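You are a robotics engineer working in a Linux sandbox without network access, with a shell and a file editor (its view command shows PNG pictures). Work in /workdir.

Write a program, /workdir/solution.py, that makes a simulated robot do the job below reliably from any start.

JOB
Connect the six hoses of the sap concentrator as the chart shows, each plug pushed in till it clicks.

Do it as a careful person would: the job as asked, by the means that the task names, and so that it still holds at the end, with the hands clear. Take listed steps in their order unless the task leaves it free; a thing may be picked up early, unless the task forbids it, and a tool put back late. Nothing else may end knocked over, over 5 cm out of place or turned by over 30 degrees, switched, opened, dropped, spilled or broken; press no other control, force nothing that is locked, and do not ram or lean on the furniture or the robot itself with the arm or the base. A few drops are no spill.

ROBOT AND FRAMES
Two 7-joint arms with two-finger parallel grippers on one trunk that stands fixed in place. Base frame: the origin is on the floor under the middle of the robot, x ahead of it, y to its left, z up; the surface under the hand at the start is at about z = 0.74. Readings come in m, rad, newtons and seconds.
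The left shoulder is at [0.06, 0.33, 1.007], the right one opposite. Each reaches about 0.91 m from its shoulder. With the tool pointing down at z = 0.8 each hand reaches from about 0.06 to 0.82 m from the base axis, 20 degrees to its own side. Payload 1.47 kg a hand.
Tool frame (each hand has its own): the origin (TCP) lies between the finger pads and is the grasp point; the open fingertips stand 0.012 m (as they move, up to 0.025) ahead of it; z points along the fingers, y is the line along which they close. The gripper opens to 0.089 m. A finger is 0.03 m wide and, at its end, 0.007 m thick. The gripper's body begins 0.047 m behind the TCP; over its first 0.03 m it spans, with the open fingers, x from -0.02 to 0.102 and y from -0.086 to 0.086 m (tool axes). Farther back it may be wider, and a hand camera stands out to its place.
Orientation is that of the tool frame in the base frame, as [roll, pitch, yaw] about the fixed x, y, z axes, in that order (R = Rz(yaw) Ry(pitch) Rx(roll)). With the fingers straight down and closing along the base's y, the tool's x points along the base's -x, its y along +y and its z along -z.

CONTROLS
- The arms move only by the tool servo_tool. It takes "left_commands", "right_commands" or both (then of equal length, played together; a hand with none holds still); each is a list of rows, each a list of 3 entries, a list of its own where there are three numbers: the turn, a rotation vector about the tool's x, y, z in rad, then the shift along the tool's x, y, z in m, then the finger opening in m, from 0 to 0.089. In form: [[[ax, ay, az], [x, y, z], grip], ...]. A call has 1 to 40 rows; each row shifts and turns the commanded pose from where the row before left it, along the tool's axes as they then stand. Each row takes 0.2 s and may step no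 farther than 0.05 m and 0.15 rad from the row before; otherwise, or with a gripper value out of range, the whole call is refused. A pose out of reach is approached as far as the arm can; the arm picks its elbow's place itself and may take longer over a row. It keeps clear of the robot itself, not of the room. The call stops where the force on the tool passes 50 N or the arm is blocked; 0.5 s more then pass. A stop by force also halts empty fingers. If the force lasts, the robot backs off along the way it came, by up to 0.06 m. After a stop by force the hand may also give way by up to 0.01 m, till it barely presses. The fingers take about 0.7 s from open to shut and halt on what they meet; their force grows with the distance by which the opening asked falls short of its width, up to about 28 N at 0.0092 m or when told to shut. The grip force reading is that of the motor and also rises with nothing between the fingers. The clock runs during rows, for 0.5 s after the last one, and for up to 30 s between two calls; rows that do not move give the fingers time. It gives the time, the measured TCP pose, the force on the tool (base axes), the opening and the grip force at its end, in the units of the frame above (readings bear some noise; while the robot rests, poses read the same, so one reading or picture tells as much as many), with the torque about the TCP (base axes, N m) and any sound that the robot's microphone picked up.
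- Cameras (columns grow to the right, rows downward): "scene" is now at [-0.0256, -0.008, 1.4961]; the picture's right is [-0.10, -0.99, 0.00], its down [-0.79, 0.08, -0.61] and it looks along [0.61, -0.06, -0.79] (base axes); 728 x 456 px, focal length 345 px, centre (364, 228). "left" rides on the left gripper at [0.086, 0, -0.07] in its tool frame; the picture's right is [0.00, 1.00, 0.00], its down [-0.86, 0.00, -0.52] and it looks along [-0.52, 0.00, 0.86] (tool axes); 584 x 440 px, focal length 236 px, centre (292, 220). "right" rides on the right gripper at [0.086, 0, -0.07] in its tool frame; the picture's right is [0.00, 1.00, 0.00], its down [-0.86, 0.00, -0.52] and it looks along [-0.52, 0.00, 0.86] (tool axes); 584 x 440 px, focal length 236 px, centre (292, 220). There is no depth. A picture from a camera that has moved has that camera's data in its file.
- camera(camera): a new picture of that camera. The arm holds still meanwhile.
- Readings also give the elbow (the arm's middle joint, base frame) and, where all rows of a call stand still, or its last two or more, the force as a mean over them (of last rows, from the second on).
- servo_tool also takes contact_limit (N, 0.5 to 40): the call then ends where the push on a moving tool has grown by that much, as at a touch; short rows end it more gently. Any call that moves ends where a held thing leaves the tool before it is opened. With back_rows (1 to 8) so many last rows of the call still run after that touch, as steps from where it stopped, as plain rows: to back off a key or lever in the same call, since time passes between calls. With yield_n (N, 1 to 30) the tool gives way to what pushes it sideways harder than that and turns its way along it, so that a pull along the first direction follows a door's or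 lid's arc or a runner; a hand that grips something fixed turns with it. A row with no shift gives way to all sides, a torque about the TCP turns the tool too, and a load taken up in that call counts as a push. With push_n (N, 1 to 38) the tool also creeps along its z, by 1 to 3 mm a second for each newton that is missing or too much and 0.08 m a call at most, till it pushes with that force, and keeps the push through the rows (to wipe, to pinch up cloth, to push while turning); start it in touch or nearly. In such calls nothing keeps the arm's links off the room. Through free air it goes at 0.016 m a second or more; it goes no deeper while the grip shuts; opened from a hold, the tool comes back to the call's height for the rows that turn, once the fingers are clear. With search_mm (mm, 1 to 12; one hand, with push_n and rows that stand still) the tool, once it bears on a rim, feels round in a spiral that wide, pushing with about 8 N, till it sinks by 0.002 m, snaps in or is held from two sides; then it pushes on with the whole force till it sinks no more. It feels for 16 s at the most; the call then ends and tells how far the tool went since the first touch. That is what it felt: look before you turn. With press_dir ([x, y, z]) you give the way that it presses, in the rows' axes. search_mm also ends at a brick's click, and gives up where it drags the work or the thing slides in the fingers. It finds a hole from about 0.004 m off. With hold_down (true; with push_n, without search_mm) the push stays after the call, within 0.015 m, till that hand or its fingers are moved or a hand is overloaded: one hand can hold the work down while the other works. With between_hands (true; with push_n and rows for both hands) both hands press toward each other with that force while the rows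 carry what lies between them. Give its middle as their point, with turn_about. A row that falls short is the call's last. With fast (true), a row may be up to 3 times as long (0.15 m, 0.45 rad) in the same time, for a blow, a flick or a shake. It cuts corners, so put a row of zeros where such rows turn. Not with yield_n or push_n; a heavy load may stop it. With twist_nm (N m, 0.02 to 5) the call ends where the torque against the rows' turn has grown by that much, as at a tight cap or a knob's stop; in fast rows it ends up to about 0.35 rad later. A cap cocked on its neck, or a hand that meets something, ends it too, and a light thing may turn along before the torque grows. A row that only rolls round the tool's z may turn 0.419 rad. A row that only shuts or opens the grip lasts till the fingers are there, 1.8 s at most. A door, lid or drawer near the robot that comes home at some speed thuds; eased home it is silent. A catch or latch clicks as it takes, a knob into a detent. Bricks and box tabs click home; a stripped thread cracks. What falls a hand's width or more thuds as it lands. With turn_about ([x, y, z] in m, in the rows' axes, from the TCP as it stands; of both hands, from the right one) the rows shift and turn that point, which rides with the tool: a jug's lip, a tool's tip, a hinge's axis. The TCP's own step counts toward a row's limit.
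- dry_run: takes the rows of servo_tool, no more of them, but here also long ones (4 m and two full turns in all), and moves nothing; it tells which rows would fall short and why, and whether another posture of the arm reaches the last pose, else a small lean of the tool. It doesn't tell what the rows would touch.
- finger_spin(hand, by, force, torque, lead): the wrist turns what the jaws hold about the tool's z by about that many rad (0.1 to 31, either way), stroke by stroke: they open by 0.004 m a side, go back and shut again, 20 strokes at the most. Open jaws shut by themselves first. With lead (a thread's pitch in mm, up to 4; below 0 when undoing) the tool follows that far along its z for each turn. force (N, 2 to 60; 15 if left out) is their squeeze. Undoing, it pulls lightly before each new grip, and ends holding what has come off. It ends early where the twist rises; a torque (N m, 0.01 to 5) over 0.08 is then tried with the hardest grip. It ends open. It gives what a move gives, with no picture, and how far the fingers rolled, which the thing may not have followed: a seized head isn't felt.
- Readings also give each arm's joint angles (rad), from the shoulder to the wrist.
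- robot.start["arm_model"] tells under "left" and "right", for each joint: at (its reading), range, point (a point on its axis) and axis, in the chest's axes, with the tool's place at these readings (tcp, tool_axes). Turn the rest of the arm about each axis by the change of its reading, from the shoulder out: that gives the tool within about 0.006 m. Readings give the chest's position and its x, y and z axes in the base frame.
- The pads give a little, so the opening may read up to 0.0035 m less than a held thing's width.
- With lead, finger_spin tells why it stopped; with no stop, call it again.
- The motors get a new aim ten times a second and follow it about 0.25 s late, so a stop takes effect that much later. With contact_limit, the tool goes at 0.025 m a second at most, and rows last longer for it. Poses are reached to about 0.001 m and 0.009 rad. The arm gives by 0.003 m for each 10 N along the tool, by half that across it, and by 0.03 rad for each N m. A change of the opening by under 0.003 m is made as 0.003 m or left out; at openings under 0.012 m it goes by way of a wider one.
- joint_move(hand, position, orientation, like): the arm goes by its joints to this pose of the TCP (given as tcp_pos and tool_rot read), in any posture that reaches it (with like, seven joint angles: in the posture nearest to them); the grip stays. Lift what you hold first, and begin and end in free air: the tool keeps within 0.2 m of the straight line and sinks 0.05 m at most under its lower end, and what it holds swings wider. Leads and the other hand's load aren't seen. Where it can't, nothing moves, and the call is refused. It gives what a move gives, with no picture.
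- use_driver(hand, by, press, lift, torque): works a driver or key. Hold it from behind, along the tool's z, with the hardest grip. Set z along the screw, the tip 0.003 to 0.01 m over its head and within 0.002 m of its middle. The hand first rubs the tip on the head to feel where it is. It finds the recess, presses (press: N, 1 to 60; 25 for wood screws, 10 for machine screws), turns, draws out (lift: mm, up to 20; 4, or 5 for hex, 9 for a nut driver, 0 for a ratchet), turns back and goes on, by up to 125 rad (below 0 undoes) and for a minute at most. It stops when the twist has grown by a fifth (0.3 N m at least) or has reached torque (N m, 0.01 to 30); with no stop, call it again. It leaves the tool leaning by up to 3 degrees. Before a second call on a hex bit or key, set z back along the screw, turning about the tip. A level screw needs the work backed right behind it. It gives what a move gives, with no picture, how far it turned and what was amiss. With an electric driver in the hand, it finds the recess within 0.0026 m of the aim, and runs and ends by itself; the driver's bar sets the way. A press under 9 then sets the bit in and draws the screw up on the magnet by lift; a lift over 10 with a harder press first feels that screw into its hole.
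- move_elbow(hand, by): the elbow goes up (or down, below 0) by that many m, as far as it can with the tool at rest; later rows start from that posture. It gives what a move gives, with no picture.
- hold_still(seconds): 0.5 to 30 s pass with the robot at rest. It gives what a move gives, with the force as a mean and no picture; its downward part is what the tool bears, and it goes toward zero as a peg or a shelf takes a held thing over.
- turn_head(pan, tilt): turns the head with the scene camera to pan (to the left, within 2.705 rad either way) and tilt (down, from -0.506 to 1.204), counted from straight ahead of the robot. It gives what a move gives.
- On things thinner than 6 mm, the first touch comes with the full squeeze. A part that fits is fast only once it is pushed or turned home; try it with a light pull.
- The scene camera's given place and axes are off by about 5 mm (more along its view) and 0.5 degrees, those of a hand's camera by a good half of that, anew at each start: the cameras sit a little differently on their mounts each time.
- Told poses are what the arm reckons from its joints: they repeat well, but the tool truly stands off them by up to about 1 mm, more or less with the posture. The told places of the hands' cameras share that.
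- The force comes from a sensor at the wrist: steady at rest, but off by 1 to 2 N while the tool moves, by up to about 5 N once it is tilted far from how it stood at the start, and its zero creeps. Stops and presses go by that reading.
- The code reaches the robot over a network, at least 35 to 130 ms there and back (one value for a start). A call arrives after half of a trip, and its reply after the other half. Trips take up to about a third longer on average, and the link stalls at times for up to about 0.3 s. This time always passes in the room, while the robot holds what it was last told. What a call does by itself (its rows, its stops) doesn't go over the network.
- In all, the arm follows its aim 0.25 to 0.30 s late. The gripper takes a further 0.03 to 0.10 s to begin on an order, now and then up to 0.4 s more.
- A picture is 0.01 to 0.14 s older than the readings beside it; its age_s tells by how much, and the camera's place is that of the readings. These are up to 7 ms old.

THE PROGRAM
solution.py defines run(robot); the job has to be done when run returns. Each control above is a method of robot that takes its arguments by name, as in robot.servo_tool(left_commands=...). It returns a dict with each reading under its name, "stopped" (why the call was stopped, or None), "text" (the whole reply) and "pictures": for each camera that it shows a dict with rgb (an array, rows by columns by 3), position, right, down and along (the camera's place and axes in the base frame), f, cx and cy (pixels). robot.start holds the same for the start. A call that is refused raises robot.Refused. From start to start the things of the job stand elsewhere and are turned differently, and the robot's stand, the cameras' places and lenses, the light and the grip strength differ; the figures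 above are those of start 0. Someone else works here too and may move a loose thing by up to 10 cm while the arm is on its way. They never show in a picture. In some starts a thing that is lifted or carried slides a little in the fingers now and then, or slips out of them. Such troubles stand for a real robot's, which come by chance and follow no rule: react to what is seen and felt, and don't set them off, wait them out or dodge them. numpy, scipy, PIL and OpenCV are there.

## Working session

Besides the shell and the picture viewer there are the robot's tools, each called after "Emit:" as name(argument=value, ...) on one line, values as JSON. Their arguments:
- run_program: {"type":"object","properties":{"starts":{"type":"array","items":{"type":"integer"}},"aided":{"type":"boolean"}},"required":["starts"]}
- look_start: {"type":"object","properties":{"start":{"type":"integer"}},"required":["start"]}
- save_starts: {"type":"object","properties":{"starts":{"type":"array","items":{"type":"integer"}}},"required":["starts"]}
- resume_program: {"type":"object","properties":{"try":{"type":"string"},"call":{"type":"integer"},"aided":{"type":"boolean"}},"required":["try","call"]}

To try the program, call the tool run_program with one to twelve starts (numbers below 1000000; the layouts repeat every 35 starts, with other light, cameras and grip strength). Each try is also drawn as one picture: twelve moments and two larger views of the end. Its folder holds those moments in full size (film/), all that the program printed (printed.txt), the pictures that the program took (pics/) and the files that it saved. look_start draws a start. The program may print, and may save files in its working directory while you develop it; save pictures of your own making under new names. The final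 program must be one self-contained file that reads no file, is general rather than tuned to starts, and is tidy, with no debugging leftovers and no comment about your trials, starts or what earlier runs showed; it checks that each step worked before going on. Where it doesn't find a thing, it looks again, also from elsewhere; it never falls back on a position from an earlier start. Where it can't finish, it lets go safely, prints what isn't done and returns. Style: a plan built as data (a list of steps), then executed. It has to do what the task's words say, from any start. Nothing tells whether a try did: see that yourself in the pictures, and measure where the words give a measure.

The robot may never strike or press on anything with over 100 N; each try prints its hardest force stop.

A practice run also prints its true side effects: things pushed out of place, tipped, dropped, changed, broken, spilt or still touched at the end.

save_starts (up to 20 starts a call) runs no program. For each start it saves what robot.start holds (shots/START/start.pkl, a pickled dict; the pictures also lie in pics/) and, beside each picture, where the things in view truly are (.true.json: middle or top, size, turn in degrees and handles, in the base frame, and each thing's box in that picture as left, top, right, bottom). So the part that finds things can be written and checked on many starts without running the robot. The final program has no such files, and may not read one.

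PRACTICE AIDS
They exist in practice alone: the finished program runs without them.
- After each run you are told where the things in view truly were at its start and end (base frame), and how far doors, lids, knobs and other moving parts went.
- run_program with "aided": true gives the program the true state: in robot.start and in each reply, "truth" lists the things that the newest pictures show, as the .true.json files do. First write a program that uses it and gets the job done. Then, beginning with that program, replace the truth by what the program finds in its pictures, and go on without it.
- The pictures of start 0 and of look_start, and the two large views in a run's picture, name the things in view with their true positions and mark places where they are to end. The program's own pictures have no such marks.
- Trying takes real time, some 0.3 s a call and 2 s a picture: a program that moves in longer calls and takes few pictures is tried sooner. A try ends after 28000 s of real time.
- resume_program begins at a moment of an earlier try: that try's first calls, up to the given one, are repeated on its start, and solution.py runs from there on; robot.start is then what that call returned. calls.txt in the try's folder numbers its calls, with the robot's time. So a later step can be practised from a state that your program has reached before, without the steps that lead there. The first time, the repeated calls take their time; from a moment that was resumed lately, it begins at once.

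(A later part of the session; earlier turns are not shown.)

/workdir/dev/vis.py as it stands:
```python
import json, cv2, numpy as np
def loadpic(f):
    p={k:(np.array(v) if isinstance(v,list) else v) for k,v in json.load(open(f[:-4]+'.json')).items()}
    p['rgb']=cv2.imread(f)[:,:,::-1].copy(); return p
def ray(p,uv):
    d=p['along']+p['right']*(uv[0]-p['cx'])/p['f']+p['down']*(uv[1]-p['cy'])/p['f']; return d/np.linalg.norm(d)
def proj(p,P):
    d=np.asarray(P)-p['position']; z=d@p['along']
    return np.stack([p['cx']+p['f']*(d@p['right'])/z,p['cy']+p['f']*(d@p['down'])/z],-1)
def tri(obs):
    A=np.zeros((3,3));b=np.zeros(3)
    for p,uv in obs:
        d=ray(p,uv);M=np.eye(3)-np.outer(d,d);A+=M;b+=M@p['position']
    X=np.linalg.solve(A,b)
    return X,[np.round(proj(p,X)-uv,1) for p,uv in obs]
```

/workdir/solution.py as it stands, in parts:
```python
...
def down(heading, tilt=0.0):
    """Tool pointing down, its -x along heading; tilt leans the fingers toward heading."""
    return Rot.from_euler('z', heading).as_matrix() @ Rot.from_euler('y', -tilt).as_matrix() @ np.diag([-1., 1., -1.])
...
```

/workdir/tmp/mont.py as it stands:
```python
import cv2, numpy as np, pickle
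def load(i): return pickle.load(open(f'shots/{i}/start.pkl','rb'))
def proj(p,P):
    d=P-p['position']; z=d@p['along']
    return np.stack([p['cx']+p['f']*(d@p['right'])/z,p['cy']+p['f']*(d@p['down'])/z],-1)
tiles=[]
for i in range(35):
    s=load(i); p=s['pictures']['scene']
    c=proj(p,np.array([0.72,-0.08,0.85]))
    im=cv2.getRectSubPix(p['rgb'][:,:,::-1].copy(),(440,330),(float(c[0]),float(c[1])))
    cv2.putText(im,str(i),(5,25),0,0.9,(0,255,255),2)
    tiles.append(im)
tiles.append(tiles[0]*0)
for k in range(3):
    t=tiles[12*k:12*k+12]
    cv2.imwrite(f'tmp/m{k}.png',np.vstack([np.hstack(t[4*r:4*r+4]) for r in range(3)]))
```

```bash
cd /workdir; cat tmp/t4.py; cat dev/mont.py; ls shots/0 shots/0/pics; cat shots/0/pics/*scene.true.json | head -c 5000
```

```text
import sys,pickle; sys.path.insert(0,'dev')
from vis import *
from mont import mont
from scipy import ndimage as ndi
SS=np.array([0,0.105,0.155,0.235,0.285,0.355,0.405,0.455,0.5425,0.6425,0.725,0.775]); ZS=0.7955
def onz(p,uv,z):
    uv=np.asarray(uv,float)
    d=p['along']+p['right']*((uv[...,0:1]-p['cx'])/p['f'])+p['down']*((uv[...,1:2]-p['cy'])/p['f'])
    return p['position']+d*(z-p['position'][2])/d[...,2:3]
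def find(p):
    g=np.log(p['rgb'].astype(np.float32).mean(2)+8)
    c=cv2.GaussianBlur(g,(0,0),1.0)
    r=0.0165*p['f']/0.95
    ring=np.array([ndi.shift(c,(0.8*r*np.sin(a),r*np.cos(a)),order=1,mode='nearest') for a in np.arange(12)*np.pi/6])
    s=np.sort(ring,0)[1]-c
    pk=(s==cv2.dilate(s,np.ones((5,5))))&(s>0.25)
    v,u=np.nonzero(pk); X=onz(p,np.c_[u,v]+0.5,ZS)[:,:2]; w=s[v,u]
    ok=(X[:,0]>0.3)&(X[:,0]<1.0)&(abs(X[:,1])<1); X=X[ok];w=w[ok]
    best=(0,None)
    for i in range(len(X)):
        for j in range(len(X)):
            d=X[j]-X[i];L=np.linalg.norm(d)
            if L<0.15 or L>0.8 or -d[1]/L<0.8: continue
            d=d/L
            for a in range(12):
                for b in range(a+1,12):
                    if abs(SS[b]-SS[a]-L)<0.012:
                        Q=X[i]+np.outer((SS-SS[a])*L/(SS[b]-SS[a]),d)
                        D=np.linalg.norm(Q[:,None]-X,axis=2);k=D.argmin(1);m=D.min(1)
                        sc=(w[k]*np.exp(-(m/0.006)**2)).sum()
                        if sc>best[0]: best=(sc,k,m)
    sc,k,m=best; ok=m<0.008
    A=np.c_[np.ones(ok.sum()),SS[ok]]; co=np.linalg.lstsq(A,X[k[ok]],rcond=None)[0]
    return co,ok.sum(),sc,len(X)
out={}
for i in range(35):
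    s=pickle.load(open(f'shots/{i}/start.pkl','rb'));p=s['pictures']['scene']
    co,n,sc,N=find(p); u=co[1]/np.linalg.norm(co[1]); H=np.arctan2(u[0],-u[1]); O=co[0]+0.39*(co[1]-u)
    nn=np.array([np.cos(H),np.sin(H)])
    T={}
    for c in ['scene','left','right']:
        for t in json.load(open(f'shots/{i}/pics/000_{c}.true.json'))['things']:
            if 'plug' in t['name']: T[tuple(t['centre'])]=t['name'][:3]
    d=sorted((round(float(-(np.array(k[:2])-O)@nn),3),round(float((np.array(k[:2])-O)@u),2),v) for k,v in T.items())
    S=O+np.outer(SS,u)-nn*0.02
    dl=np.linalg.norm(S-[0.06,0.33],axis=1);dr=np.linalg.norm(S-[0.06,-0.33],axis=1)
    print(i,n,N,'O',np.round(O,3),'H %.1f'%np.degrees(H),'worst reach %.3f'%np.minimum(dl,dr).max(),'nearest',d[:2],'far',d[-1][0], 's',min(x[1] for x in d),max(x[1] for x in d))
    out[i]=(O,H)
pickle.dump(out,open('dev/machines.pkl','wb'))
import sys, cv2, numpy as np
def mont(ims, out, cols=3, scale=1.0, labels=None):
    ims=[cv2.resize(i,None,fx=scale,fy=scale,interpolation=cv2.INTER_AREA if scale<1 else cv2.INTER_CUBIC) if scale!=1 else i.copy() for i in ims]
    H=max(i.shape[0] for i in ims); W=max(i.shape[1] for i in ims)
    rows=(len(ims)+cols-1)//cols
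    o=np.zeros((rows*H,cols*W,3),np.uint8)
    for k,i in enumerate(ims):
        if labels: cv2.putText(i,str(labels[k]),(3,14),0,0.5,(0,255,255),1,cv2.LINE_AA)
        o[k//cols*H:k//cols*H+i.shape[0],k%cols*W:k%cols*W+i.shape[1]]=i
    cv2.imwrite(out,o)
if __name__=='__main__':
    out,cols,scale=sys.argv[1],int(sys.argv[2]),float(sys.argv[3])
    fs=sys.argv[4:]
    mont([cv2.imread(f) for f in fs],out,cols,scale,[f.split('/')[-1] for f in fs])
shots/0:
pics
start.pkl

shots/0/pics:
000_left.json
000_left.png
000_left.true.json
000_right.json
000_right.png
000_right.true.json
000_scene.json
000_scene.png
000_scene.true.json
{"time_s": 0.0, "things": [{"name": "green hose", "centre": [0.541, 0.151, 0.744], "corners": [[0.566, -0.014, 0.747], [0.517, 0.316, 0.747], [0.517, 0.316, 0.747], [0.566, -0.014, 0.747]], "top_z": 0.747, "box": [220, 222, 345, 248]}, {"name": "green hose plug", "centre": [0.514, 0.338, 0.747], "size": [0.014, 0.014, 0.047], "yaw": 10.0, "tilt": 90, "foot_top_z": [0.74, 0.754], "box": [202, 245, 221, 252]}, {"name": "green hose plug", "centre": [0.569, -0.035, 0.747], "size": [0.014, 0.014, 0.047], "yaw": 9.0, "tilt": 90, "foot_top_z": [0.74, 0.754], "box": [344, 218, 362, 225]}, {"name": "red hose", "centre": [0.617, -0.334, 0.744], "corners": [[0.632, -0.501, 0.747], [0.602, -0.168, 0.747], [0.602, -0.168, 0.747], [0.632, -0.501, 0.747]], "top_z": 0.747, "box": [400, 191, 509, 209]}, {"name": "red hose plug", "centre": [0.6, -0.147, 0.747], "size": [0.014, 0.014, 0.047], "yaw": 7.0, "tilt": 90, "foot_top_z": [0.74, 0.754], "box": [383, 206, 400, 212]}, {"name": "red hose plug", "centre": [0.634, -0.522, 0.747], "size": [0.014, 0.014, 0.047], "yaw": 7.0, "tilt": 90, "foot_top_z": [0.74, 0.754], "box": [508, 189, 524, 194]}, {"name": "black hose",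 "centre": [0.372, 0.117, 0.744], "corners": [[0.369, 0.284, 0.747], [0.369, 0.284, 0.747], [0.375, -0.05, 0.747], [0.375, -0.05, 0.747]], "top_z": 0.747, "box": [225, 282, 365, 300]}, {"name": "black hose plug", "centre": [0.369, 0.305, 0.747], "size": [0.014, 0.014, 0.047], "yaw": 2.0, "tilt": 90, "foot_top_z": [0.74, 0.754], "box": [204, 295, 226, 303]}, {"name": "black hose plug", "centre": [0.375, -0.072, 0.747], "size": [0.014, 0.014, 0.047], "yaw": 2.0, "tilt": 90, "foot_top_z": [0.74, 0.754], "box": [365, 279, 384, 286]}, {"name": "blue hose", "centre": [0.434, -0.328, 0.744], "corners": [[0.431, -0.161, 0.747], [0.431, -0.161, 0.747], [0.438, -0.495, 0.747], [0.438, -0.495, 0.747]], "top_z": 0.747, "box": [408, 245, 533, 261]}, {"name": "blue hose plug", "centre": [0.43, -0.14, 0.747], "size": [0.014, 0.014, 0.047], "yaw": 3.0, "tilt": 90, "foot_top_z": [0.74, 0.754], "box": [389, 257, 408, 264]}, {"name": "blue hose plug", "centre": [0.439, -0.517, 0.747], "size": [0.014, 0.014, 0.047], "yaw": 3.0, "tilt": 90, "foot_top_z": [0.74, 0.754], "box": [533, 243, 550, 249]}, {"name": "orange hose", "centre": [0.519, 0.032, 0.744], "corners": [[0.548, -0.133, 0.747], [0.491, 0.197, 0.747], [0.491, 0.197, 0.747], [0.548, -0.133, 0.747]], "top_z": 0.747, "box": [266, 224, 389, 253]}, {"name": "orange hose plug", "centre": [0.487, 0.218, 0.747], "size": [0.014, 0.014, 0.047], "yaw": 12.0, "tilt": 90, "foot_top_z": [0.74, 0.754], "box": [248, 249, 267, 257]}, {"name": "orange hose plug", "centre": [0.551, -0.154, 0.747], "size": [0.014, 0.014, 0.047], "yaw": 12.0, "tilt": 90, "foot_top_z": [0.74, 0.754], "box": [388, 220, 405, 227]}, {"name": "yellow hose", "centre": [0.546, -0.224, 0.744], "corners": [[0.605, -0.38, 0.747], [0.487, -0.068, 0.747], [0.487, -0.068, 0.747],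 [0.605, -0.38, 0.747]], "top_z": 0.747, "box": [369, 201, 472, 245]}]}
```

View /workdir/start0/pics/000_scene.png

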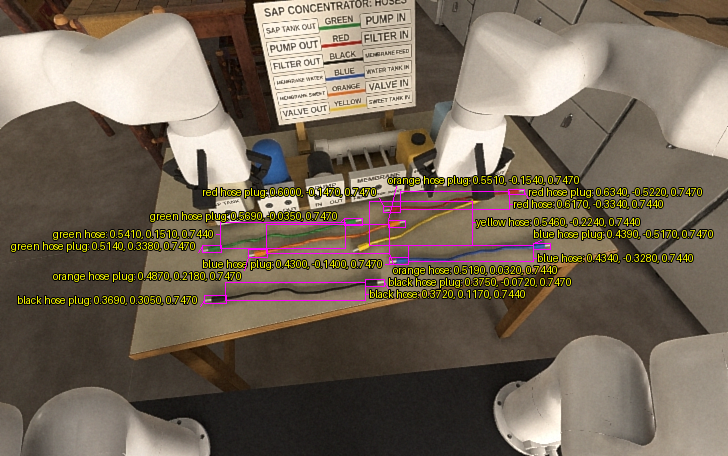

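```bash
cd /workdir; for r in runs/00[4-9]* runs/010*; do echo $r; ls $r/pics | grep png | tr '\n' ' '; echo; done; cat dev/e1.py | head -60
```

```text
runs/004_start0
000_left.png 000_right.png 000_scene.png 002_left.png 004_left.png 006_left.png 009_left.png 011_left.png 016_right.png 019_right.png 021_right.png 023_right.png 026_scene.png 
runs/005_start0
000_left.png 000_right.png 000_scene.png 004_left.png 005_right.png 007_left.png 011_left.png 013_left.png 015_left.png 016_right.png 017_scene.png 019_left.png 020_right.png 021_scene.png 023_left.png 025_left.png 026_right.png 
runs/006_start0
028_right.png 030_left.png 033_left.png 035_left.png 037_left.png 039_left.png 042_left.png 044_left.png 046_left.png 049_left.png 051_left.png 053_left.png 055_left.png 056_scene.png 
runs/007_start0
028_left.png 030_left.png 033_left.png 035_left.png 037_left.png 039_left.png 041_left.png 044_left.png 046_left.png 048_left.png 050_left.png 053_left.png 055_left.png 056_scene.png 
runs/008_start0
000_left.png 000_right.png 000_scene.png 003_right.png 006_right.png 008_right.png 013_left.png 015_left.png 018_left.png 020_left.png 024_right.png 026_right.png 029_right.png 
runs/009_start0
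000_left.png 000_right.png 000_scene.png 004_left.png 008_left.png 010_left.png 013_left.png 014_scene.png 016_left.png 017_scene.png 018_right.png 020_left.png 021_scene.png 023_scene.png 025_left.png 026_scene.png 028_left.png 029_scene.png 031_left.png 033_left.png 035_left.png 037_left.png 040_left.png 042_left.png 044_left.png 046_left.png 048_left.png 051_left.png 053_left.png 055_left.png 057_left.png 059_left.png 062_left.png 064_left.png 065_scene.png 
runs/010_start0
038_left.png 040_left.png 042_left.png 045_left.png 047_left.png 049_left.png 052_left.png 054_left.png 058_left.png 
def run(robot):
    b=Bot(robot)
    r=b.move('left',[0.42,0.25,0.95],down(0))
    print(r['text']); print(r.keys())
    r=b.call('camera',camera='left'); print(r['text']); print(r.keys())
    for p in ([0.54,0.20,0.86],[0.56,0.10,0.84],[0.52,0.10,0.88],[0.57,0.0,0.84]):
        b.move('left',p,down(0)); b.snap('left')
    b.move('left',[0.4,0.2,1.0],down(0))
    b.move('left',[0.3,0.55,1.0],down(0))
    for p in ([0.58,-0.12,0.86],[0.55,-0.2,0.9],[0.60,-0.28,0.85],[0.62,-0.42,0.85]):
        b.move('right',p,down(0)); b.snap('right')
    b.move('right',[0.3,-0.6,1.0],down(0))
    b.snap('scene')
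    r=b.call('dry_run',right_commands=[[[0,0,1.5],[0,0,0],0.05],[[0,0,-3],[0,0,0],0.05]]); print(r)
    r=b.call('turn_head',pan=0.0,tilt=1.0); print(r['text'])
```

```bash
cd /workdir; python3 dev/mont.py tmp/m0.png 3 1.0 runs/004_start0/pics/00[2469]_left.png runs/004_start0/pics/019_right.png runs/004_start0/pics/023_right.png; python3 dev/mont.py tmp/m1.png 3 1.0 runs/009_start0/pics/0{04,10,16,33,44,64}_left.png
```

```text
(no output)
```

View /workdir/tmp/m0.png

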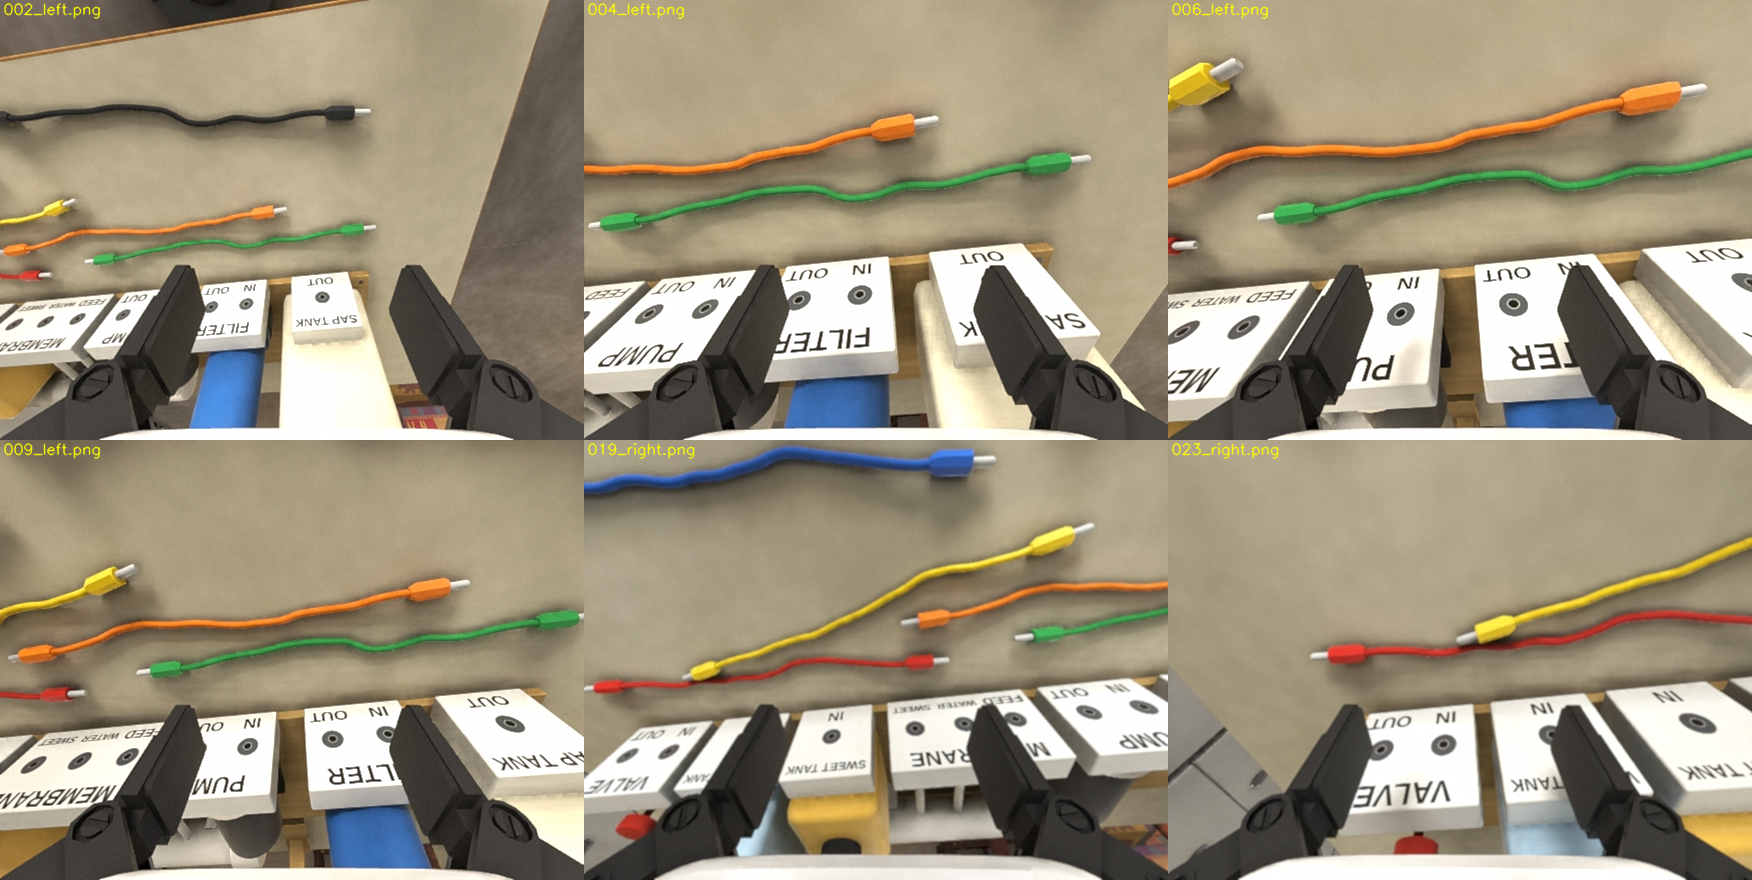

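View /workdir/tmp/m1.png

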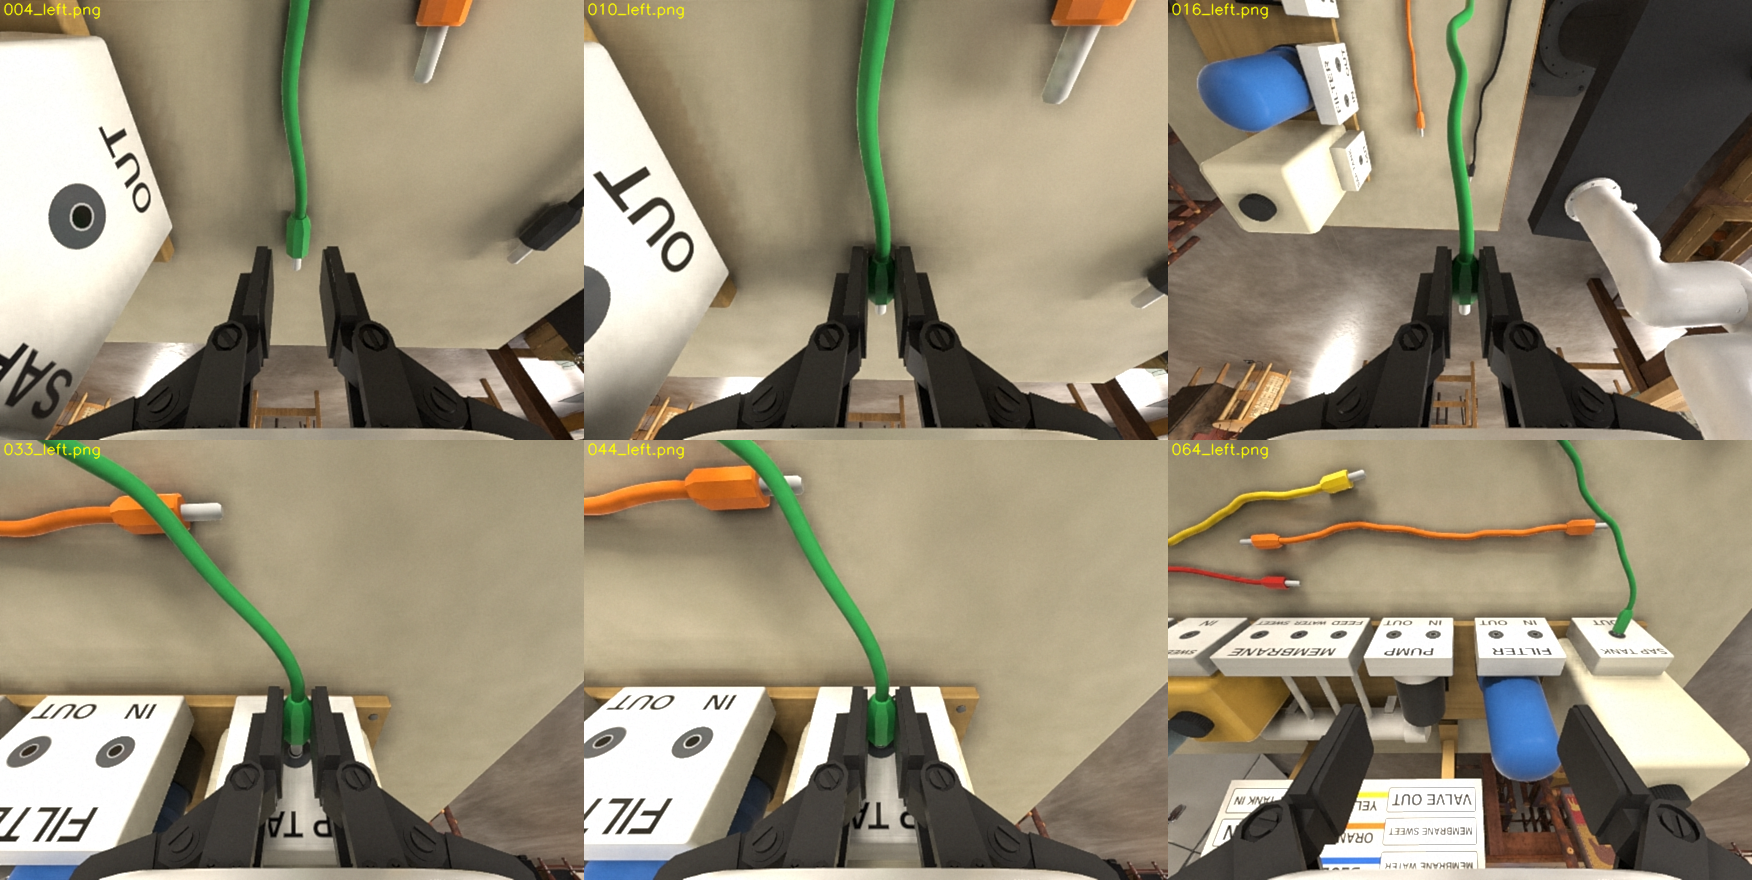

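```bash
cd /workdir; python3 - <<'E'
import pickle,json,numpy as np
M=pickle.load(open('dev/machines.pkl','rb'))
for i in range(35):
    s=pickle.load(open(f'shots/{i}/start.pkl','rb'))
    T={}
    for c in ['scene','left','right']:
        for t in json.load(open(f'shots/{i}/pics/000_{c}.true.json'))['things']:
            if t['name'].endswith('hose'): T[t['name']]=t
            zs=set()
    zs=sorted({t['foot_top_z'][0] for t in json.load(open(f'shots/{i}/pics/000_scene.true.json'))['things'] if 'foot_top_z' in t})
    O,H=M[i];n=np.array([np.cos(H),np.sin(H)])
    d={k[:3]:sorted({round(float(-(np.array(c[:2])-O)@n),2) for c in t['corners']}) for k,t in T.items()}
    print(i,s['left_tcp_pos'],s['left_joint angles'][6],s['right_joint angles'][6],s['chest position'],zs[:1],round(s['pictures']['left']['f']),round(s['pictures']['right']['f']),{k:v for k,v in d.items() if min(v)<0.08})
E
grep -h "err" runs/009_start0/printed.txt | head -40 | cut -c1-200
```

```text
0 [0.4231, 0.1872, 1.0394] -2.503 -2.539 [-0.0, -0.0001, 1.007] [0.74] 236 236 {'gre': [0.07, 0.08], 'red': [0.06, 0.07]}
1 [0.4624, -0.0256, 1.0489] -2.382 2.498 [-0.0002, -0.0001, 1.0071] [0.74] 236 236 {'red': [-0.0, 0.03], 'ora': [0.03]}
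2 [0.424, 0.186, 1.0429] -2.503 -2.505 [-0.0001, -0.0, 1.0072] [0.74] 236 236 {'red': [0.01, 0.04], 'ora': [0.05, 0.12]}
3 [0.4553, 0.0848, 1.0377] -2.585 -2.543 [0.0, 0.0001, 1.007] [0.74] 236 236 {'red': [0.01, 0.08], 'ora': [0.07, 0.1]}
4 [0.4339, 0.2324, 1.0722] -2.571 -2.628 [-0.0001, -0.0001, 1.007] [0.738] 236 236 {'gre': [0.01, 0.06], 'red': [0.02, 0.1], 'ora': [-0.01, 0.07], 'yel': [0.04, 0.05]}
5 [0.5038, 0.234, 1.0012] -2.911 -2.543 [-0.0, 0.0, 1.007] [0.74] 236 236 {'red': [0.04, 0.14], 'ora': [0.01, 0.04]}
6 [0.412, 0.3396, 1.0206] 2.861 -2.414 [0.0001, -0.0001, 1.0069] [0.737] 236 236 {'gre': [0.02, 0.11], 'red': [0.07, 0.11], 'ora': [0.03, 0.06], 'yel': [0.05, 0.11]}
7 [0.4275, 0.1771, 1.069] -2.512 -2.429 [-0.0, -0.0, 1.0069] [0.739] 236 236 {'ora': [0.03, 0.14]}
8 [0.3819, 0.0882, 1.0652] -2.464 -2.653 [0.0002, 0.0002, 1.007] [0.739] 236 236 {'red': [0.03, 0.14]}
9 [0.4572, 0.1871, 1.0452] -2.59 -2.546 [-0.0001, -0.0002, 1.0071] [0.74] 236 236 {'gre': [-0.01, 0.09], 'red': [0.03, 0.05], 'bla': [0.07, 0.14], 'ora': [0.04, 0.07]}
10 [0.4521, 0.1007, 1.0236] -2.615 -2.539 [-0.0002, -0.0002, 1.007] [0.739] 236 236 {'gre': [0.02, 0.08], 'red': [-0.01, 0.04], 'ora': [0.03, 0.09]}
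11 [0.4477, 0.1166, 0.9817] -2.63 -2.559 [0.0, 0.0, 1.007] [0.74] 236 236 {'gre': [0.07, 0.14], 'red': [0.05, 0.13], 'yel': [0.02, 0.05]}
12 [0.5945, 0.1927, 0.9813] -2.793 -2.538 [-0.0001, 0.0, 1.0072] [0.739] 236 236 {'red': [0.02, 0.12], 'ora': [0.02, 0.08], 'yel': [0.04, 0.14]}
13 [0.4622, 0.0248, 1.0652] -2.478 2.665 [-0.0001, -0.0001, 1.0069] [0.74] 236 236 {'gre': [0.05, 0.06], 'red': [0.05, 0.13], 'ora': [0.01, 0.17]}
14 [0.3759, 0.1091, 1.0725] -2.463 -2.311 [-0.0, -0.0002, 1.0072] [0.739] 236 236 {'red': [0.04, 0.06], 'yel': [0.01, 0.08]}
15 [0.5182, 0.0881, 0.9981] -2.621 -2.573 [0.0, 0.0001, 1.0069] [0.737] 236 236 {'red': [0.03, 0.13], 'ora': [0.03, 0.16], 'yel': [0.03, 0.04]}
16 [0.4243, 0.1852, 1.0311] -2.505 -2.553 [0.0001, 0.0001, 1.0071] [0.739] 236 236 {'red': [0.02], 'ora': [0.04, 0.05]}
17 [0.3904, 0.029, 1.0863] -2.402 2.733 [-0.0001, 0.0002, 1.007] [0.739] 236 236 {'gre': [0.04, 0.08], 'red': [-0.03, 0.08], 'yel': [0.07, 0.09]}
18 [0.4268, 0.179, 1.0415] -2.506 -2.487 [-0.0002, 0.0, 1.0069] [0.739] 236 236 {'gre': [0.06, 0.14], 'blu': [0.06, 0.15], 'ora': [0.07, 0.13], 'yel': [0.07, 0.12]}
19 [0.4275, 0.1775, 1.0766] -2.513 -2.552 [0.0002, 0.0001, 1.0069] [0.74] 236 236 {'gre': [0.07, 0.08]}
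20 [0.4246, 0.1841, 1.0309] -2.503 -2.567 [-0.0, 0.0, 1.0071] [0.739] 236 236 {'gre': [0.07, 0.08], 'red': [0.03, 0.06], 'ora': [0.07, 0.14]}
21 [0.5376, 0.2244, 0.9942] -2.92 -2.543 [0.0, 0.0, 1.0071] [0.739] 236 236 {'gre': [0.03, 0.11], 'red': [0.05, 0.06], 'ora': [0.06, 0.11]}
22 [0.3639, 0.1441, 1.0787] -2.52 -2.571 [0.0, 0.0, 1.0069] [0.739] 236 236 {'red': [0.06, 0.09]}
23 [0.4261, 0.1804, 1.0443] -2.506 -2.314 [0.0, -0.0, 1.0069] [0.74] 236 236 {'red': [0.06, 0.07]}
24 [0.3989, 0.2344, 1.0735] -2.496 -2.562 [0.0001, 0.0, 1.0068] [0.738] 236 236 {'red': [0.02, 0.13], 'ora': [0.02, 0.12], 'yel': [0.02, 0.15]}
25 [0.4256, 0.183, 1.0506] -2.274 -2.634 [0.0001, 0.0, 1.0069] [0.74] 236 236 {'red': [0.05, 0.16]}
26 [0.4338, 0.1611, 1.0246] -2.627 -2.576 [0.0, 0.0001, 1.007] [0.74] 236 236 {'gre': [0.05, 0.08], 'ora': [0.02, 0.05], 'yel': [0.06, 0.09]}
27 [0.374, 0.1168, 1.0821] -2.466 -2.309 [0.0, -0.0, 1.0071] [0.74] 236 236 {'ora': [0.07, 0.08]}
28 [0.3961, 0.2402, 1.0465] -2.683 -2.606 [0.0001, -0.0001, 1.007] [0.74] 236 236 {'yel': [0.06, 0.07]}
29 [0.4389, 0.1469, 1.0403] -2.625 -2.543 [0.0001, 0.0002, 1.007] [0.739] 236 236 {'gre': [0.03, 0.1], 'ora': [0.02, 0.08]}
30 [0.3838, 0.3222, 1.0835] -2.588 -2.41 [0.0001, -0.0001, 1.0069] [0.74] 236 236 {'gre': [0.05, 0.08], 'red': [0.03, 0.1]}
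31 [0.442, 0.1369, 1.0022] -2.627 -2.546 [-0.0, 0.0, 1.0071] [0.74] 236 236 {'ora': [0.0, 0.01], 'yel': [0.04, 0.07]}
32 [0.4709, 0.2519, 0.9884] -2.452 -2.449 [0.0, -0.0001, 1.0069] [0.739] 236 236 {'gre': [0.04, 0.15], 'ora': [-0.01, 0.12]}
33 [0.4228, 0.1876, 1.0138] -2.499 -2.423 [0.0, -0.0002, 1.007] [0.74] 236 236 {'red': [0.03, 0.09], 'ora': [0.02]}
34 [0.3893, 0.0395, 1.0864] -2.428 2.794 [-0.0001, 0.0001, 1.0069] [0.74] 236 236 {'gre': [0.07, 0.2], 'red': [0.03, 0.07], 'ora': [0.03, 0.04], 'yel': [0.04, 0.12]}
      at [0.3001, -0.4996, 1.0001] err [0.1 0.4 0.1] [-3.14, 0.002, -3.138] q7 -2.932 F [0.1, 0.3, 0.0] w 0.0888 0.1
      at [0.5172, 0.3227, 0.7998] err [ 0.6 -0.5 -0.2] [3.14, 0.143, -1.398] q7 -1.487 F [0.3, -0.5, 0.4] w 0.024 0.1
      at [0.5164, 0.3233, 0.7726] err [-0.2  0.1  0.6] [-3.141, 0.141, -1.398] q7 -1.529 F [-0.3, -0.1, 0.3] w 0.024 0.1
      at [0.5171, 0.3226, 0.767] err [0. 0. 0.] [3.141, 0.14, -1.398] q7 -1.536 F [0.1, -0.2, 0.3] w 0.024 0.2
      at [0.5172, 0.3228, 0.768] err [ 0.1  0.2 -0.2] [3.141, 0.14, -1.398] q7 -1.534 F [0.2, -0.2, 0.0] w 0.024 0.0
      at [0.5172, 0.3228, 0.768] err [ 0.1  0.2 -0.2] [3.141, 0.14, -1.398] q7 -1.534 F [0.1, -0.3, 0.0] w 0.0139 28.0
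      at [0.486, 0.2238, 0.9505] err [-0.6  0.6  0.5] [3.141, 0.142, -1.398] q7 -0.995 F [0.0, 0.3, -0.1] w 0.0139 27.9
      at [0.4189, 0.1491, 1.1697] err [-1.1 -0.9 -0.3] [3.141, 0.141, -1.4] q7 -0.796 F [-0.1, -0.1, -0.5] w 0.0139 27.3
      at [0.4198, 0.0994, 1.1691] err [-0.2 -0.6 -0.9] [3.14, 0.136, -2.009] q7 -1.318 F [0.0, -0.2, -0.4] w 0.0139 27.8
      at [0.4192, 0.0997, 1.0687] err [-0.8 -0.3 -1.3] [-3.14, 0.14, -2.007] q7 -1.23 F [-0.1, -0.5, -0.2] w 0.0139 27.9
      at [0.5015, 0.2777, 0.8752] err [-0.7  0.5 -0.3] [-3.141, 0.141, -2.444] q7 -2.138 F [-0.1, -0.4, -0.3] w 0.0139 27.9
      at [0.5313, 0.2812, 0.8213] err [-0.7  0.1 -0.2] [-3.142, 0.143, -3.011] q7 -3.054 F [-0.3, 0.1, 0.1] w 0.0139 27.6
      at [0.545, 0.2829, 0.8158] err [-0.9  0.  -0.7] [-3.142, 0.143, -3.009] q7 -3.051 F [-0.3, -0.4, 0.0] w 0.0139 28.2
      at [0.5542, 0.2839, 0.8162] err [-0.6 -0.1 -0.3] [-3.142, 0.141, -3.009] q7 -3.067 F [-0.2, -0.4, -0.4] w 0.0139 28.0
      at [0.5568, 0.2839, 0.8167] err [-1.  -0.5  0.2] [-3.142, 0.141, -3.009] q7 -3.074 F [-2.3, -1.0, 1.3] w 0.0139 28.0
      at [0.5578, 0.2843, 0.8171] err [-3.  -0.5  0.6] [-3.141, 0.136, -3.012] q7 -3.06 F [-7.7, -1.6, 3.3] w 0.0139 28.1
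      at [0.5587, 0.2842, 0.8168] err [-5.  -1.   0.3] [-3.141, 0.134, -3.012] q7 -3.061 F [-12.6, -2.3, 6.6] w 0.0139 27.8
      at [0.5595, 0.2843, 0.8169] err [-7.2 -1.3  0.4] [3.14, 0.129, -3.013] q7 -3.061 F [-15.6, -2.0, 6.9] w 0.0139 27.7
      at [0.5643, 0.2851, 0.8171] err [-5.4 -0.9  0.6] [3.142, 0.131, -3.014] q7 -3.07 F [-12.8, -2.4, 5.0] w 0.0139 27.8
      at [0.5651, 0.2852, 0.8168] err [-7.6 -1.2  0.3] [3.14, 0.126, -3.014] q7 -3.053 F [-18.3, -2.2, 8.3] w 0.0139 27.4
      at [0.5656, 0.2852, 0.8167] err [-10.   -1.5   0.2] [3.14, 0.122, -3.014] q7 -3.056 F [-23.3, -3.3, 10.3] w 0.0139 28.0
      at [0.5661, 0.2853, 0.8166] err [-12.5  -1.8   0.1] [3.138, 0.115, -3.014] q7 -3.056 F [-28.7, -2.7, 12.8] w 0.0139 27.7
      at [0.5675, 0.2852, 0.8158] err [-14.1  -2.3  -0.7] [3.138, 0.106, -3.014] q7 -3.06 F [-32.7, -3.2, 14.0] w 0.0139 27.5
      at [0.5685, 0.2853, 0.8157] err [-16.1  -2.6  -0.8] [3.138, 0.096, -3.015] q7 -3.061 F [-36.5, -2.9, 15.3] w 0.0139 27.9
      at [0.5681, 0.2853, 0.8155] err [-0.6 -0.5 -1. ] [3.141, 0.124, -3.013] q7 -3.056 F [-1.0, -1.3, -1.3] w 0.0139 28.2
      at [0.5685, 0.2858, 0.8169] err [-0.2 -0.   0.4] [-3.138, 0.143, -3.012] q7 -3.054 F [-0.2, -0.3, 0.0] w 0.0281 0.1
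      at [0.5583, 0.2849, 0.8774] err [-0.3  0.4  0.5] [-3.138, 0.143, -3.012] q7 -2.957 F [-0.4, 0.1, 0.0] w 0.0281 0.1
      at [0.5445, 0.0811, 0.9964] err [-0.2  0.1 -0.5] [3.136, 0.141, -3.013] q7 -2.498 F [0.2, 0.2, 0.0] w 0.0888 0.1
```

```bash
mkdir -p /workdir/src; cd /workdir; cat > src/a_head.py <<'E'
"""Connects the six hoses of the sap concentrator as its chart shows."""
import itertools
from collections import namedtuple

import cv2
import numpy as np
from scipy import ndimage, optimize, sparse
from scipy.sparse.csgraph import dijkstra
from scipy.spatial.transform import Rotation

DEG = np.pi / 180
UP = np.array([0.0, 0.0, 1.0])

# Sockets by their distance from the leftmost one, along the row of panels.
SOCKETS = {
    "sap tank out": 0.0, "filter in": 0.105, "filter out": 0.155,
    "pump in": 0.235, "pump out": 0.285, "membrane feed": 0.355,
    "membrane water": 0.405, "membrane sweet": 0.455, "sweet tank in": 0.5425,
    "water tank in": 0.6425, "valve in": 0.725, "valve out": 0.775,
}
CHART = {
    "green": ("sap tank out", "pump in"),
    "red": ("pump out", "filter in"),
    "black": ("filter out", "membrane feed"),
    "blue": ("membrane water", "water tank in"),
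    "orange": ("membrane sweet", "valve in"),
    "yellow": ("valve out", "sweet tank in"),
}
ROW = np.array(list(SOCKETS.values()))

TABLE_Z = 0.74
SOCKET_HEIGHT = 0.0555
RING_RADIUS = 0.0095
SHOULDERS = {"left": np.array([0.06, 0.33, 1.007]), "right": np.array([0.06, -0.33, 1.007])}
OPEN = 0.089


# ---------------------------------------------------------------- geometry

def wrap(angle):
    return (angle + np.pi) % (2 * np.pi) - np.pi


def along(heading):
    return np.array([np.cos(heading), np.sin(heading), 0.0])


def bearing(vector):
    return float(np.arctan2(vector[1], vector[0]))


class Pose(namedtuple("Pose", "point heading tilt roll", defaults=(0.0, 0.0))):
    """A downward tool. Its camera looks toward `heading`, which counts whole turns of
    the wrist; `tilt` leans the fingers that way and `roll` leans them to the left."""

    @property
    def axes(self):
        lean = Rotation.from_euler("ZYX", [self.heading, -self.tilt, self.roll])
        return lean.as_matrix() * [-1.0, 1.0, -1.0]

    def moved(self, shift):
        return self._replace(point=self.point + shift)

    def at_height(self, z):
        return self._replace(point=np.array([self.point[0], self.point[1], z]))

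    def flat(self):
        return np.array([*self.point, self.heading, self.tilt, self.roll])


class Machine:
    """The row of panels: s runs along it to the right, d away from it, h above the table."""

    def __init__(self, x, y, heading, table=TABLE_Z):
        self.origin = np.array([x, y, table])
        self.heading = heading
        self.inward = along(heading)
        self.right = along(heading - np.pi / 2)
        self.basis = np.array([self.right, -self.inward, UP])

    def point(self, s, d, h=0.0):
        return self.origin + np.stack(np.broadcast_arrays(s, d, h), -1) @ self.basis

    def local(self, point):
        return (np.asarray(point) - self.origin) @ self.basis.T

    def socket(self, name):
        return self.point(SOCKETS[name], 0.0, SOCKET_HEIGHT)


class View:
    """A picture with the camera that took it; `fix` corrects the camera's mounting."""

    def __init__(self, picture, name, fix=np.zeros(6)):
        self.name = name
        self.picture = picture
        self.rgb = np.asarray(picture["rgb"], np.float32)
        self.focal = float(picture["f"])
        self.centre = np.array([picture["cx"], picture["cy"]]) - 0.5
        told = np.array([picture["right"], picture["down"], picture["along"]]).T
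        self.told = (np.array(picture["position"], float), Rotation.from_matrix(told).as_matrix())
        self.correct(fix)

    def correct(self, fix):
        position, axes = self.told
        self.position = position + axes @ fix[:3]
        self.axes = axes @ Rotation.from_rotvec(fix[3:]).as_matrix()

    def project(self, points):
        seen = (np.asarray(points) - self.position) @ self.axes
        return self.centre + self.focal * seen[..., :2] / np.maximum(seen[..., 2:], 1e-3)

    def onto(self, pixels, point, normal):
        """Where the rays through these pixels meet a plane."""
        flat = (np.asarray(pixels) - self.centre) / self.focal
        rays = np.concatenate([flat, np.ones_like(flat[..., :1])], -1) @ self.axes.T
        return self.position + rays * (((point - self.position) @ normal) / (rays @ normal))[..., None]

    def inside(self, pixels, margin=1):
        size = np.array(self.rgb.shape[1::-1])
        return np.all((pixels >= margin) & (pixels <= size - 1 - margin), -1)


def sample(image, pixels):
    """Bilinear values of an image at an array of rows of pixels."""
    return cv2.remap(image, pixels.astype(np.float32), None, cv2.INTER_LINEAR,
                     borderMode=cv2.BORDER_REPLICATE)

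E
cat > src/b_motion.py <<'E'

# ---------------------------------------------------------------- motion

class Trouble(Exception):
    """A step did not go as meant."""


def wrist_angle(hand, point, heading):
    """How far the wrist is wound: its joint allows about 0 to one whole turn."""
    return heading - bearing(point - SHOULDERS[hand])


def wrist_strain(hand, point, heading):
    """By how much the elbow has to help the wrist out."""
    return max(0.0, abs(wrist_angle(hand, point, heading) - np.pi) - np.pi)


def reach(hand, point):
    return float(np.hypot(*(point - SHOULDERS[hand])[:2]))


def wound(hand, point, heading, near=np.pi):
    """The heading, give or take whole turns, that winds the wrist nearest to `near`."""
    return heading + 2 * np.pi * round((near - wrist_angle(hand, point, heading)) / (2 * np.pi))


def rows_between(poses, grip):
    rows = []
    for before, after in zip(poses, poses[1:]):
        axes = before.axes
        turn = Rotation.from_matrix(axes.T @ after.axes).as_rotvec()
        rows.append([turn.tolist(), (axes.T @ (after.point - before.point)).tolist(), float(grip)])
    return rows


def interpolate(waypoints, step, turn, ease=0):
    """Poses along the waypoints, at most `step` and `turn` apart, eased in and out."""
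    flat = np.array([pose.flat() for pose in waypoints])
    change = np.diff(flat, axis=0)
    length = np.maximum(np.linalg.norm(change[:, :3], axis=1) / step,
                        np.abs(change[:, 3:]).sum(1) / turn) + 1e-6
    marks = np.concatenate([[0.0], np.cumsum(length)])
    for count in itertools.count(1):
        index = np.arange(count)
        speed = np.minimum(1.0, (np.minimum(index, index[::-1]) + 1) / (ease + 1))
        if speed.sum() >= marks[-1] - 1e-3:
            break
    where = np.concatenate([[0.0], np.cumsum(speed)]) * marks[-1] / speed.sum()
    dense = np.array([np.interp(where, marks, column) for column in flat.T]).T
    return [Pose(row[:3], *row[3:]) for row in dense]


class Arms:
    """Moves the hands and keeps track of what they were last told."""

    def __init__(self, robot):
        self.robot = robot
        self.reading = robot.start
        if "left_tcp_pos" not in self.reading:
            self.wait(0.5)
        self.grip = {hand: min(OPEN, self.width(hand)) for hand in SHOULDERS}
        self.told = {hand: self.pose(hand) for hand in SHOULDERS}

    def pose(self, hand):
        point = np.array(self.reading[hand + "_tcp_pos"])
        axes = Rotation.from_euler("xyz", self.reading[hand + "_tool_rot"]).as_matrix()
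        heading, pitch, roll = Rotation.from_matrix(axes * [-1.0, 1.0, -1.0]).as_euler("ZYX")
        joint = self.reading[hand + "_joint angles"][6]
        near = np.pi + (joint if hand == "left" else -joint)
        return Pose(point, wound(hand, point, heading, near), -pitch, roll)

    def width(self, hand):
        return self.reading[hand + "_grip_width"]

    def force(self, hand):
        return np.array(self.reading.get(hand + "_mean force", self.reading[hand + "_contact_force"]))

    def wait(self, seconds):
        self.reading = self.robot.hold_still(seconds=seconds)

    def servo(self, rows, **options):
        self.reading = self.robot.servo_tool(
            **{hand + "_commands": part for hand, part in rows.items()}, **options)
        return self.reading["stopped"]

    def travel(self, paths, step=0.04, turn=0.14, ease=2, **options):
        """Takes each hand through its waypoints; tells why it stopped, if it did."""
        rows = {hand: rows_between(interpolate([self.told[hand], *path], step, turn, ease), self.grip[hand])
                for hand, path in paths.items()}
        count = max(map(len, rows.values()))
        for hand, part in rows.items():
            part += self.still(hand, count - len(part))
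        stopped = None
        for first in range(0, count, 40):
            stopped = self.servo({hand: part[first:first + 40] for hand, part in rows.items()}, **options)
            if stopped:
                break
        for hand, path in paths.items():
            miss = np.abs(self.pose(hand).flat() - path[-1].flat())
            arrived = not stopped and miss[:3].max() < 0.004 and miss[3:].max() < 0.03
            self.told[hand] = path[-1] if arrived else self.pose(hand)
            if not arrived and not stopped:
                stopped = f"the {hand} hand fell short"
        return stopped

    def move(self, hand, *path, **options):
        stopped = self.travel({hand: path}, **options)
        if stopped:
            raise Trouble(stopped)

    def still(self, hand, count):
        return [[[0.0] * 3, [0.0] * 3, float(self.grip[hand])] for _ in range(count)]

    def set_grip(self, hand, opening):
        self.grip[hand] = opening
        self.servo({hand: self.still(hand, 3)})

    def can_follow(self, hand, *path):
        poses = interpolate([self.told[hand], *path], 0.15, 0.6)
        try:
            reply = self.robot.dry_run(**{hand + "_commands": rows_between(poses, self.grip[hand])})
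        except self.robot.Refused:
            return False
        return not any("fall short" in key for key in reply)

E
cat > src/c_machine.py <<'E'

# ---------------------------------------------------------------- finding the machine

def find_machine(view):
    """The machine's place, to about a centimetre, from the pattern of its dark sockets."""
    light = cv2.GaussianBlur(np.log(view.rgb.mean(2) + 8), (0, 0), 1.0)
    radius = 0.0174 * view.focal
    around = [ndimage.shift(light, (0.8 * radius * np.sin(a), radius * np.cos(a)), order=1, mode="nearest")
              for a in np.arange(12) * 30 * DEG]
    depth = np.sort(around, 0)[1] - light
    rows, columns = np.nonzero((depth == cv2.dilate(depth, np.ones((5, 5)))) & (depth > 0.25))
    spots = view.onto(np.c_[columns, rows], UP * (TABLE_Z + SOCKET_HEIGHT), UP)[:, :2]
    near = (spots[:, 0] > 0.3) & (spots[:, 0] < 1.0) & (np.abs(spots[:, 1]) < 1.0)
    spots, weight = spots[near], depth[rows, columns][near]
    best = (0.0, None, None)
    for first, second in itertools.permutations(spots, 2):
        span = np.linalg.norm(second - first)
        if span < 0.15 or (first - second)[1] < 0.7 * span:
            continue
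        for a, b in zip(*np.nonzero(np.abs(ROW - ROW[:, None] - span) < 0.012)):
            guess = first + np.outer((ROW - ROW[a]) / (ROW[b] - ROW[a]), second - first)
            gaps = np.linalg.norm(guess[:, None] - spots, axis=2)
            match, gap = gaps.argmin(1), gaps.min(1)
            score = (weight[match] * np.exp(-(gap / 0.006) ** 2)).sum()
            if score > best[0]:
                best = (score, match, gap < 0.008)
    _, match, good = best
    if match is None or good.sum() < 7:
        return None
    start, run = np.linalg.lstsq(np.c_[np.ones(12), ROW][good], spots[match[good]], rcond=None)[0]
    right = run / np.linalg.norm(run)
    return Machine(*(start + ROW.mean() * (run - right)), bearing(right) + np.pi / 2)

E
cat > dev/collect.py <<'E'

import time,pickle
def run(robot):
    t0=time.time()
    arms=Arms(robot); log=[]
    def snap(c,tag):
        r=robot.camera(camera=c); p=r['pictures'][c]
        log.append(dict(tag=tag,cam=c,pic=p,truth=r.get('truth'),reading={k:v for k,v in arms.reading.items() if k not in('pictures','truth','arm_model')}))
        return View(p,c),r.get('truth')
    def show(tag):
        print(tag,'t',arms.reading['t'],'wall %.0f'%(time.time()-t0),*[(h,np.round((arms.pose(h).flat()-arms.told[h].flat())*1000,1).tolist(),arms.reading[h+'_elbow'],arms.reading[h+'_joint angles']) for h in SHOULDERS],sep=' ')
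    def park(h):
        p=np.array([0.28,0.60*(1 if h=='left' else -1),1.05]); c=arms.told[h]
        w=np.clip(wrist_angle(h,c.point,c.heading),40*DEG,320*DEG)
        return Pose(p,w+bearing(p-SHOULDERS[h]))
    def at(h,s,d,z,turn=0,tilt=0):
        p=M.point(s,d,z); c=arms.told[h]
        opts=[wound(h,p,M.heading+turn)+k*2*np.pi for k in (-1,0,1)]
        return Pose(p,min(opts,key=lambda a:abs(a-c.heading)+25*wrist_strain(h,p,a)),tilt)
    print(arms.travel({h:[park(h)] for h in SHOULDERS})); show('park')
    robot.turn_head(pan=0.0,tilt=0.95)
    v,truth=snap('scene','scene'); M=find_machine(v); print(M.origin,M.heading/DEG)
    S={'left':0.10,'right':0.66}
    print(arms.travel({h:[at(h,S[h],0.20,0.32)] for h in S})); show('survey')
    T=[]
    for h in S: T+=snap(h,'survey')[1]
    for turn,tilt,d,z in ((0,20,0.15,0.15),(55,8,0.12,0.14),(-55,8,0.12,0.14)):
        sg={'left':1,'right':-1}
        print(arms.travel({h:[at(h,S[h]+0.04*sg[h],d,z,turn*DEG*sg[h],tilt*DEG)] for h in S})); show('cal')
        for h in S: snap(h,'cal')
    print(arms.travel({h:[arms.told[h].at_height(1.05),park(h)] for h in SHOULDERS})); show('park')
    plugs={tuple(np.round(t['centre'],2)):t for t in T if 'plug' in t['name']}
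    hoses={t['name']:t for t in T if t['name'].endswith('hose')}
    rng=np.random.default_rng(int(abs(M.origin[0])*1e6))
    for h in S:
        c=[t for t in plugs.values() if 0.25<reach(h,np.array(t['centre']))<0.6 and M.local(t['centre'])[1]>0.085 and t['name'][:-5] in hoses]
        rng.shuffle(c)
        for t in c[:2]:
            P=np.array(t['centre']); hd=bearing(P-np.array(hoses[t['name'][:-5]]['centre'])); hd=wound(h,P,hd)
            g=Pose(P-0.015*along(hd)+UP*0.021,hd,8*DEG)
            arms.grip[h]=OPEN
            print(t['name'],arms.travel({h:[arms.told[h].at_height(1.0),g.at_height(1.0),g.moved(UP*0.07+along(hd)*0.08)]})); show('look1'); snap(h,'look1 '+t['name'])
            arms.grip[h]=0.024
            print(arms.travel({h:[g.moved(UP*0.03)]})); show('look2'); snap(h,'look2 '+t['name'])
        arms.grip[h]=OPEN
        print(arms.travel({h:[arms.told[h].at_height(1.05),park(h)]})); show('park')
    pickle.dump(log,open('log.pkl','wb'))
E
cat src/a_head.py src/b_motion.py src/c_machine.py dev/collect.py > solution.py; python3 -c "
import solution as s,pickle
st=pickle.load(open('shots/0/start.pkl','rb'))
M=s.find_machine(s.View(st['pictures']['scene'],'scene'));print(M.origin,M.heading)
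class R: start=st
a=s.Arms(R);print(a.told)
import sys;sys.path.insert(0,'dev');import base
print(s.Pose(0,0.3,0.2).axes-base.down(0.3,0.2), s.Pose(0,0,0,0.3).axes[:,2])
print(len(s.interpolate([a.told['left'],a.told['left'].moved(s.UP*0.3)],0.04,0.14,2)))
"
```

```text
[0.60017718 0.28300033 0.74      ] 0.1275837296265605
{'left': Pose(point=array([0.4231, 0.1872, 1.0394]), heading=np.float64(0.0004073464102066656), tilt=np.float64(-2.220446049250313e-16), roll=np.float64(0.0005926535897932243)), 'right': Pose(point=array([ 0.4077, -0.2186,  1.0308]), heading=np.float64(6.2867779607693794), tilt=np.float64(0.0020000000000000018), roll=np.float64(0.0004073464102066658))}
[[-1.11022302e-16 -5.55111512e-17  2.77555756e-17]
 [-5.55111512e-17  2.22044605e-16  0.00000000e+00]
 [ 0.00000000e+00  0.00000000e+00 -1.11022302e-16]] [-0.          0.29552021 -0.95533649]
11
```

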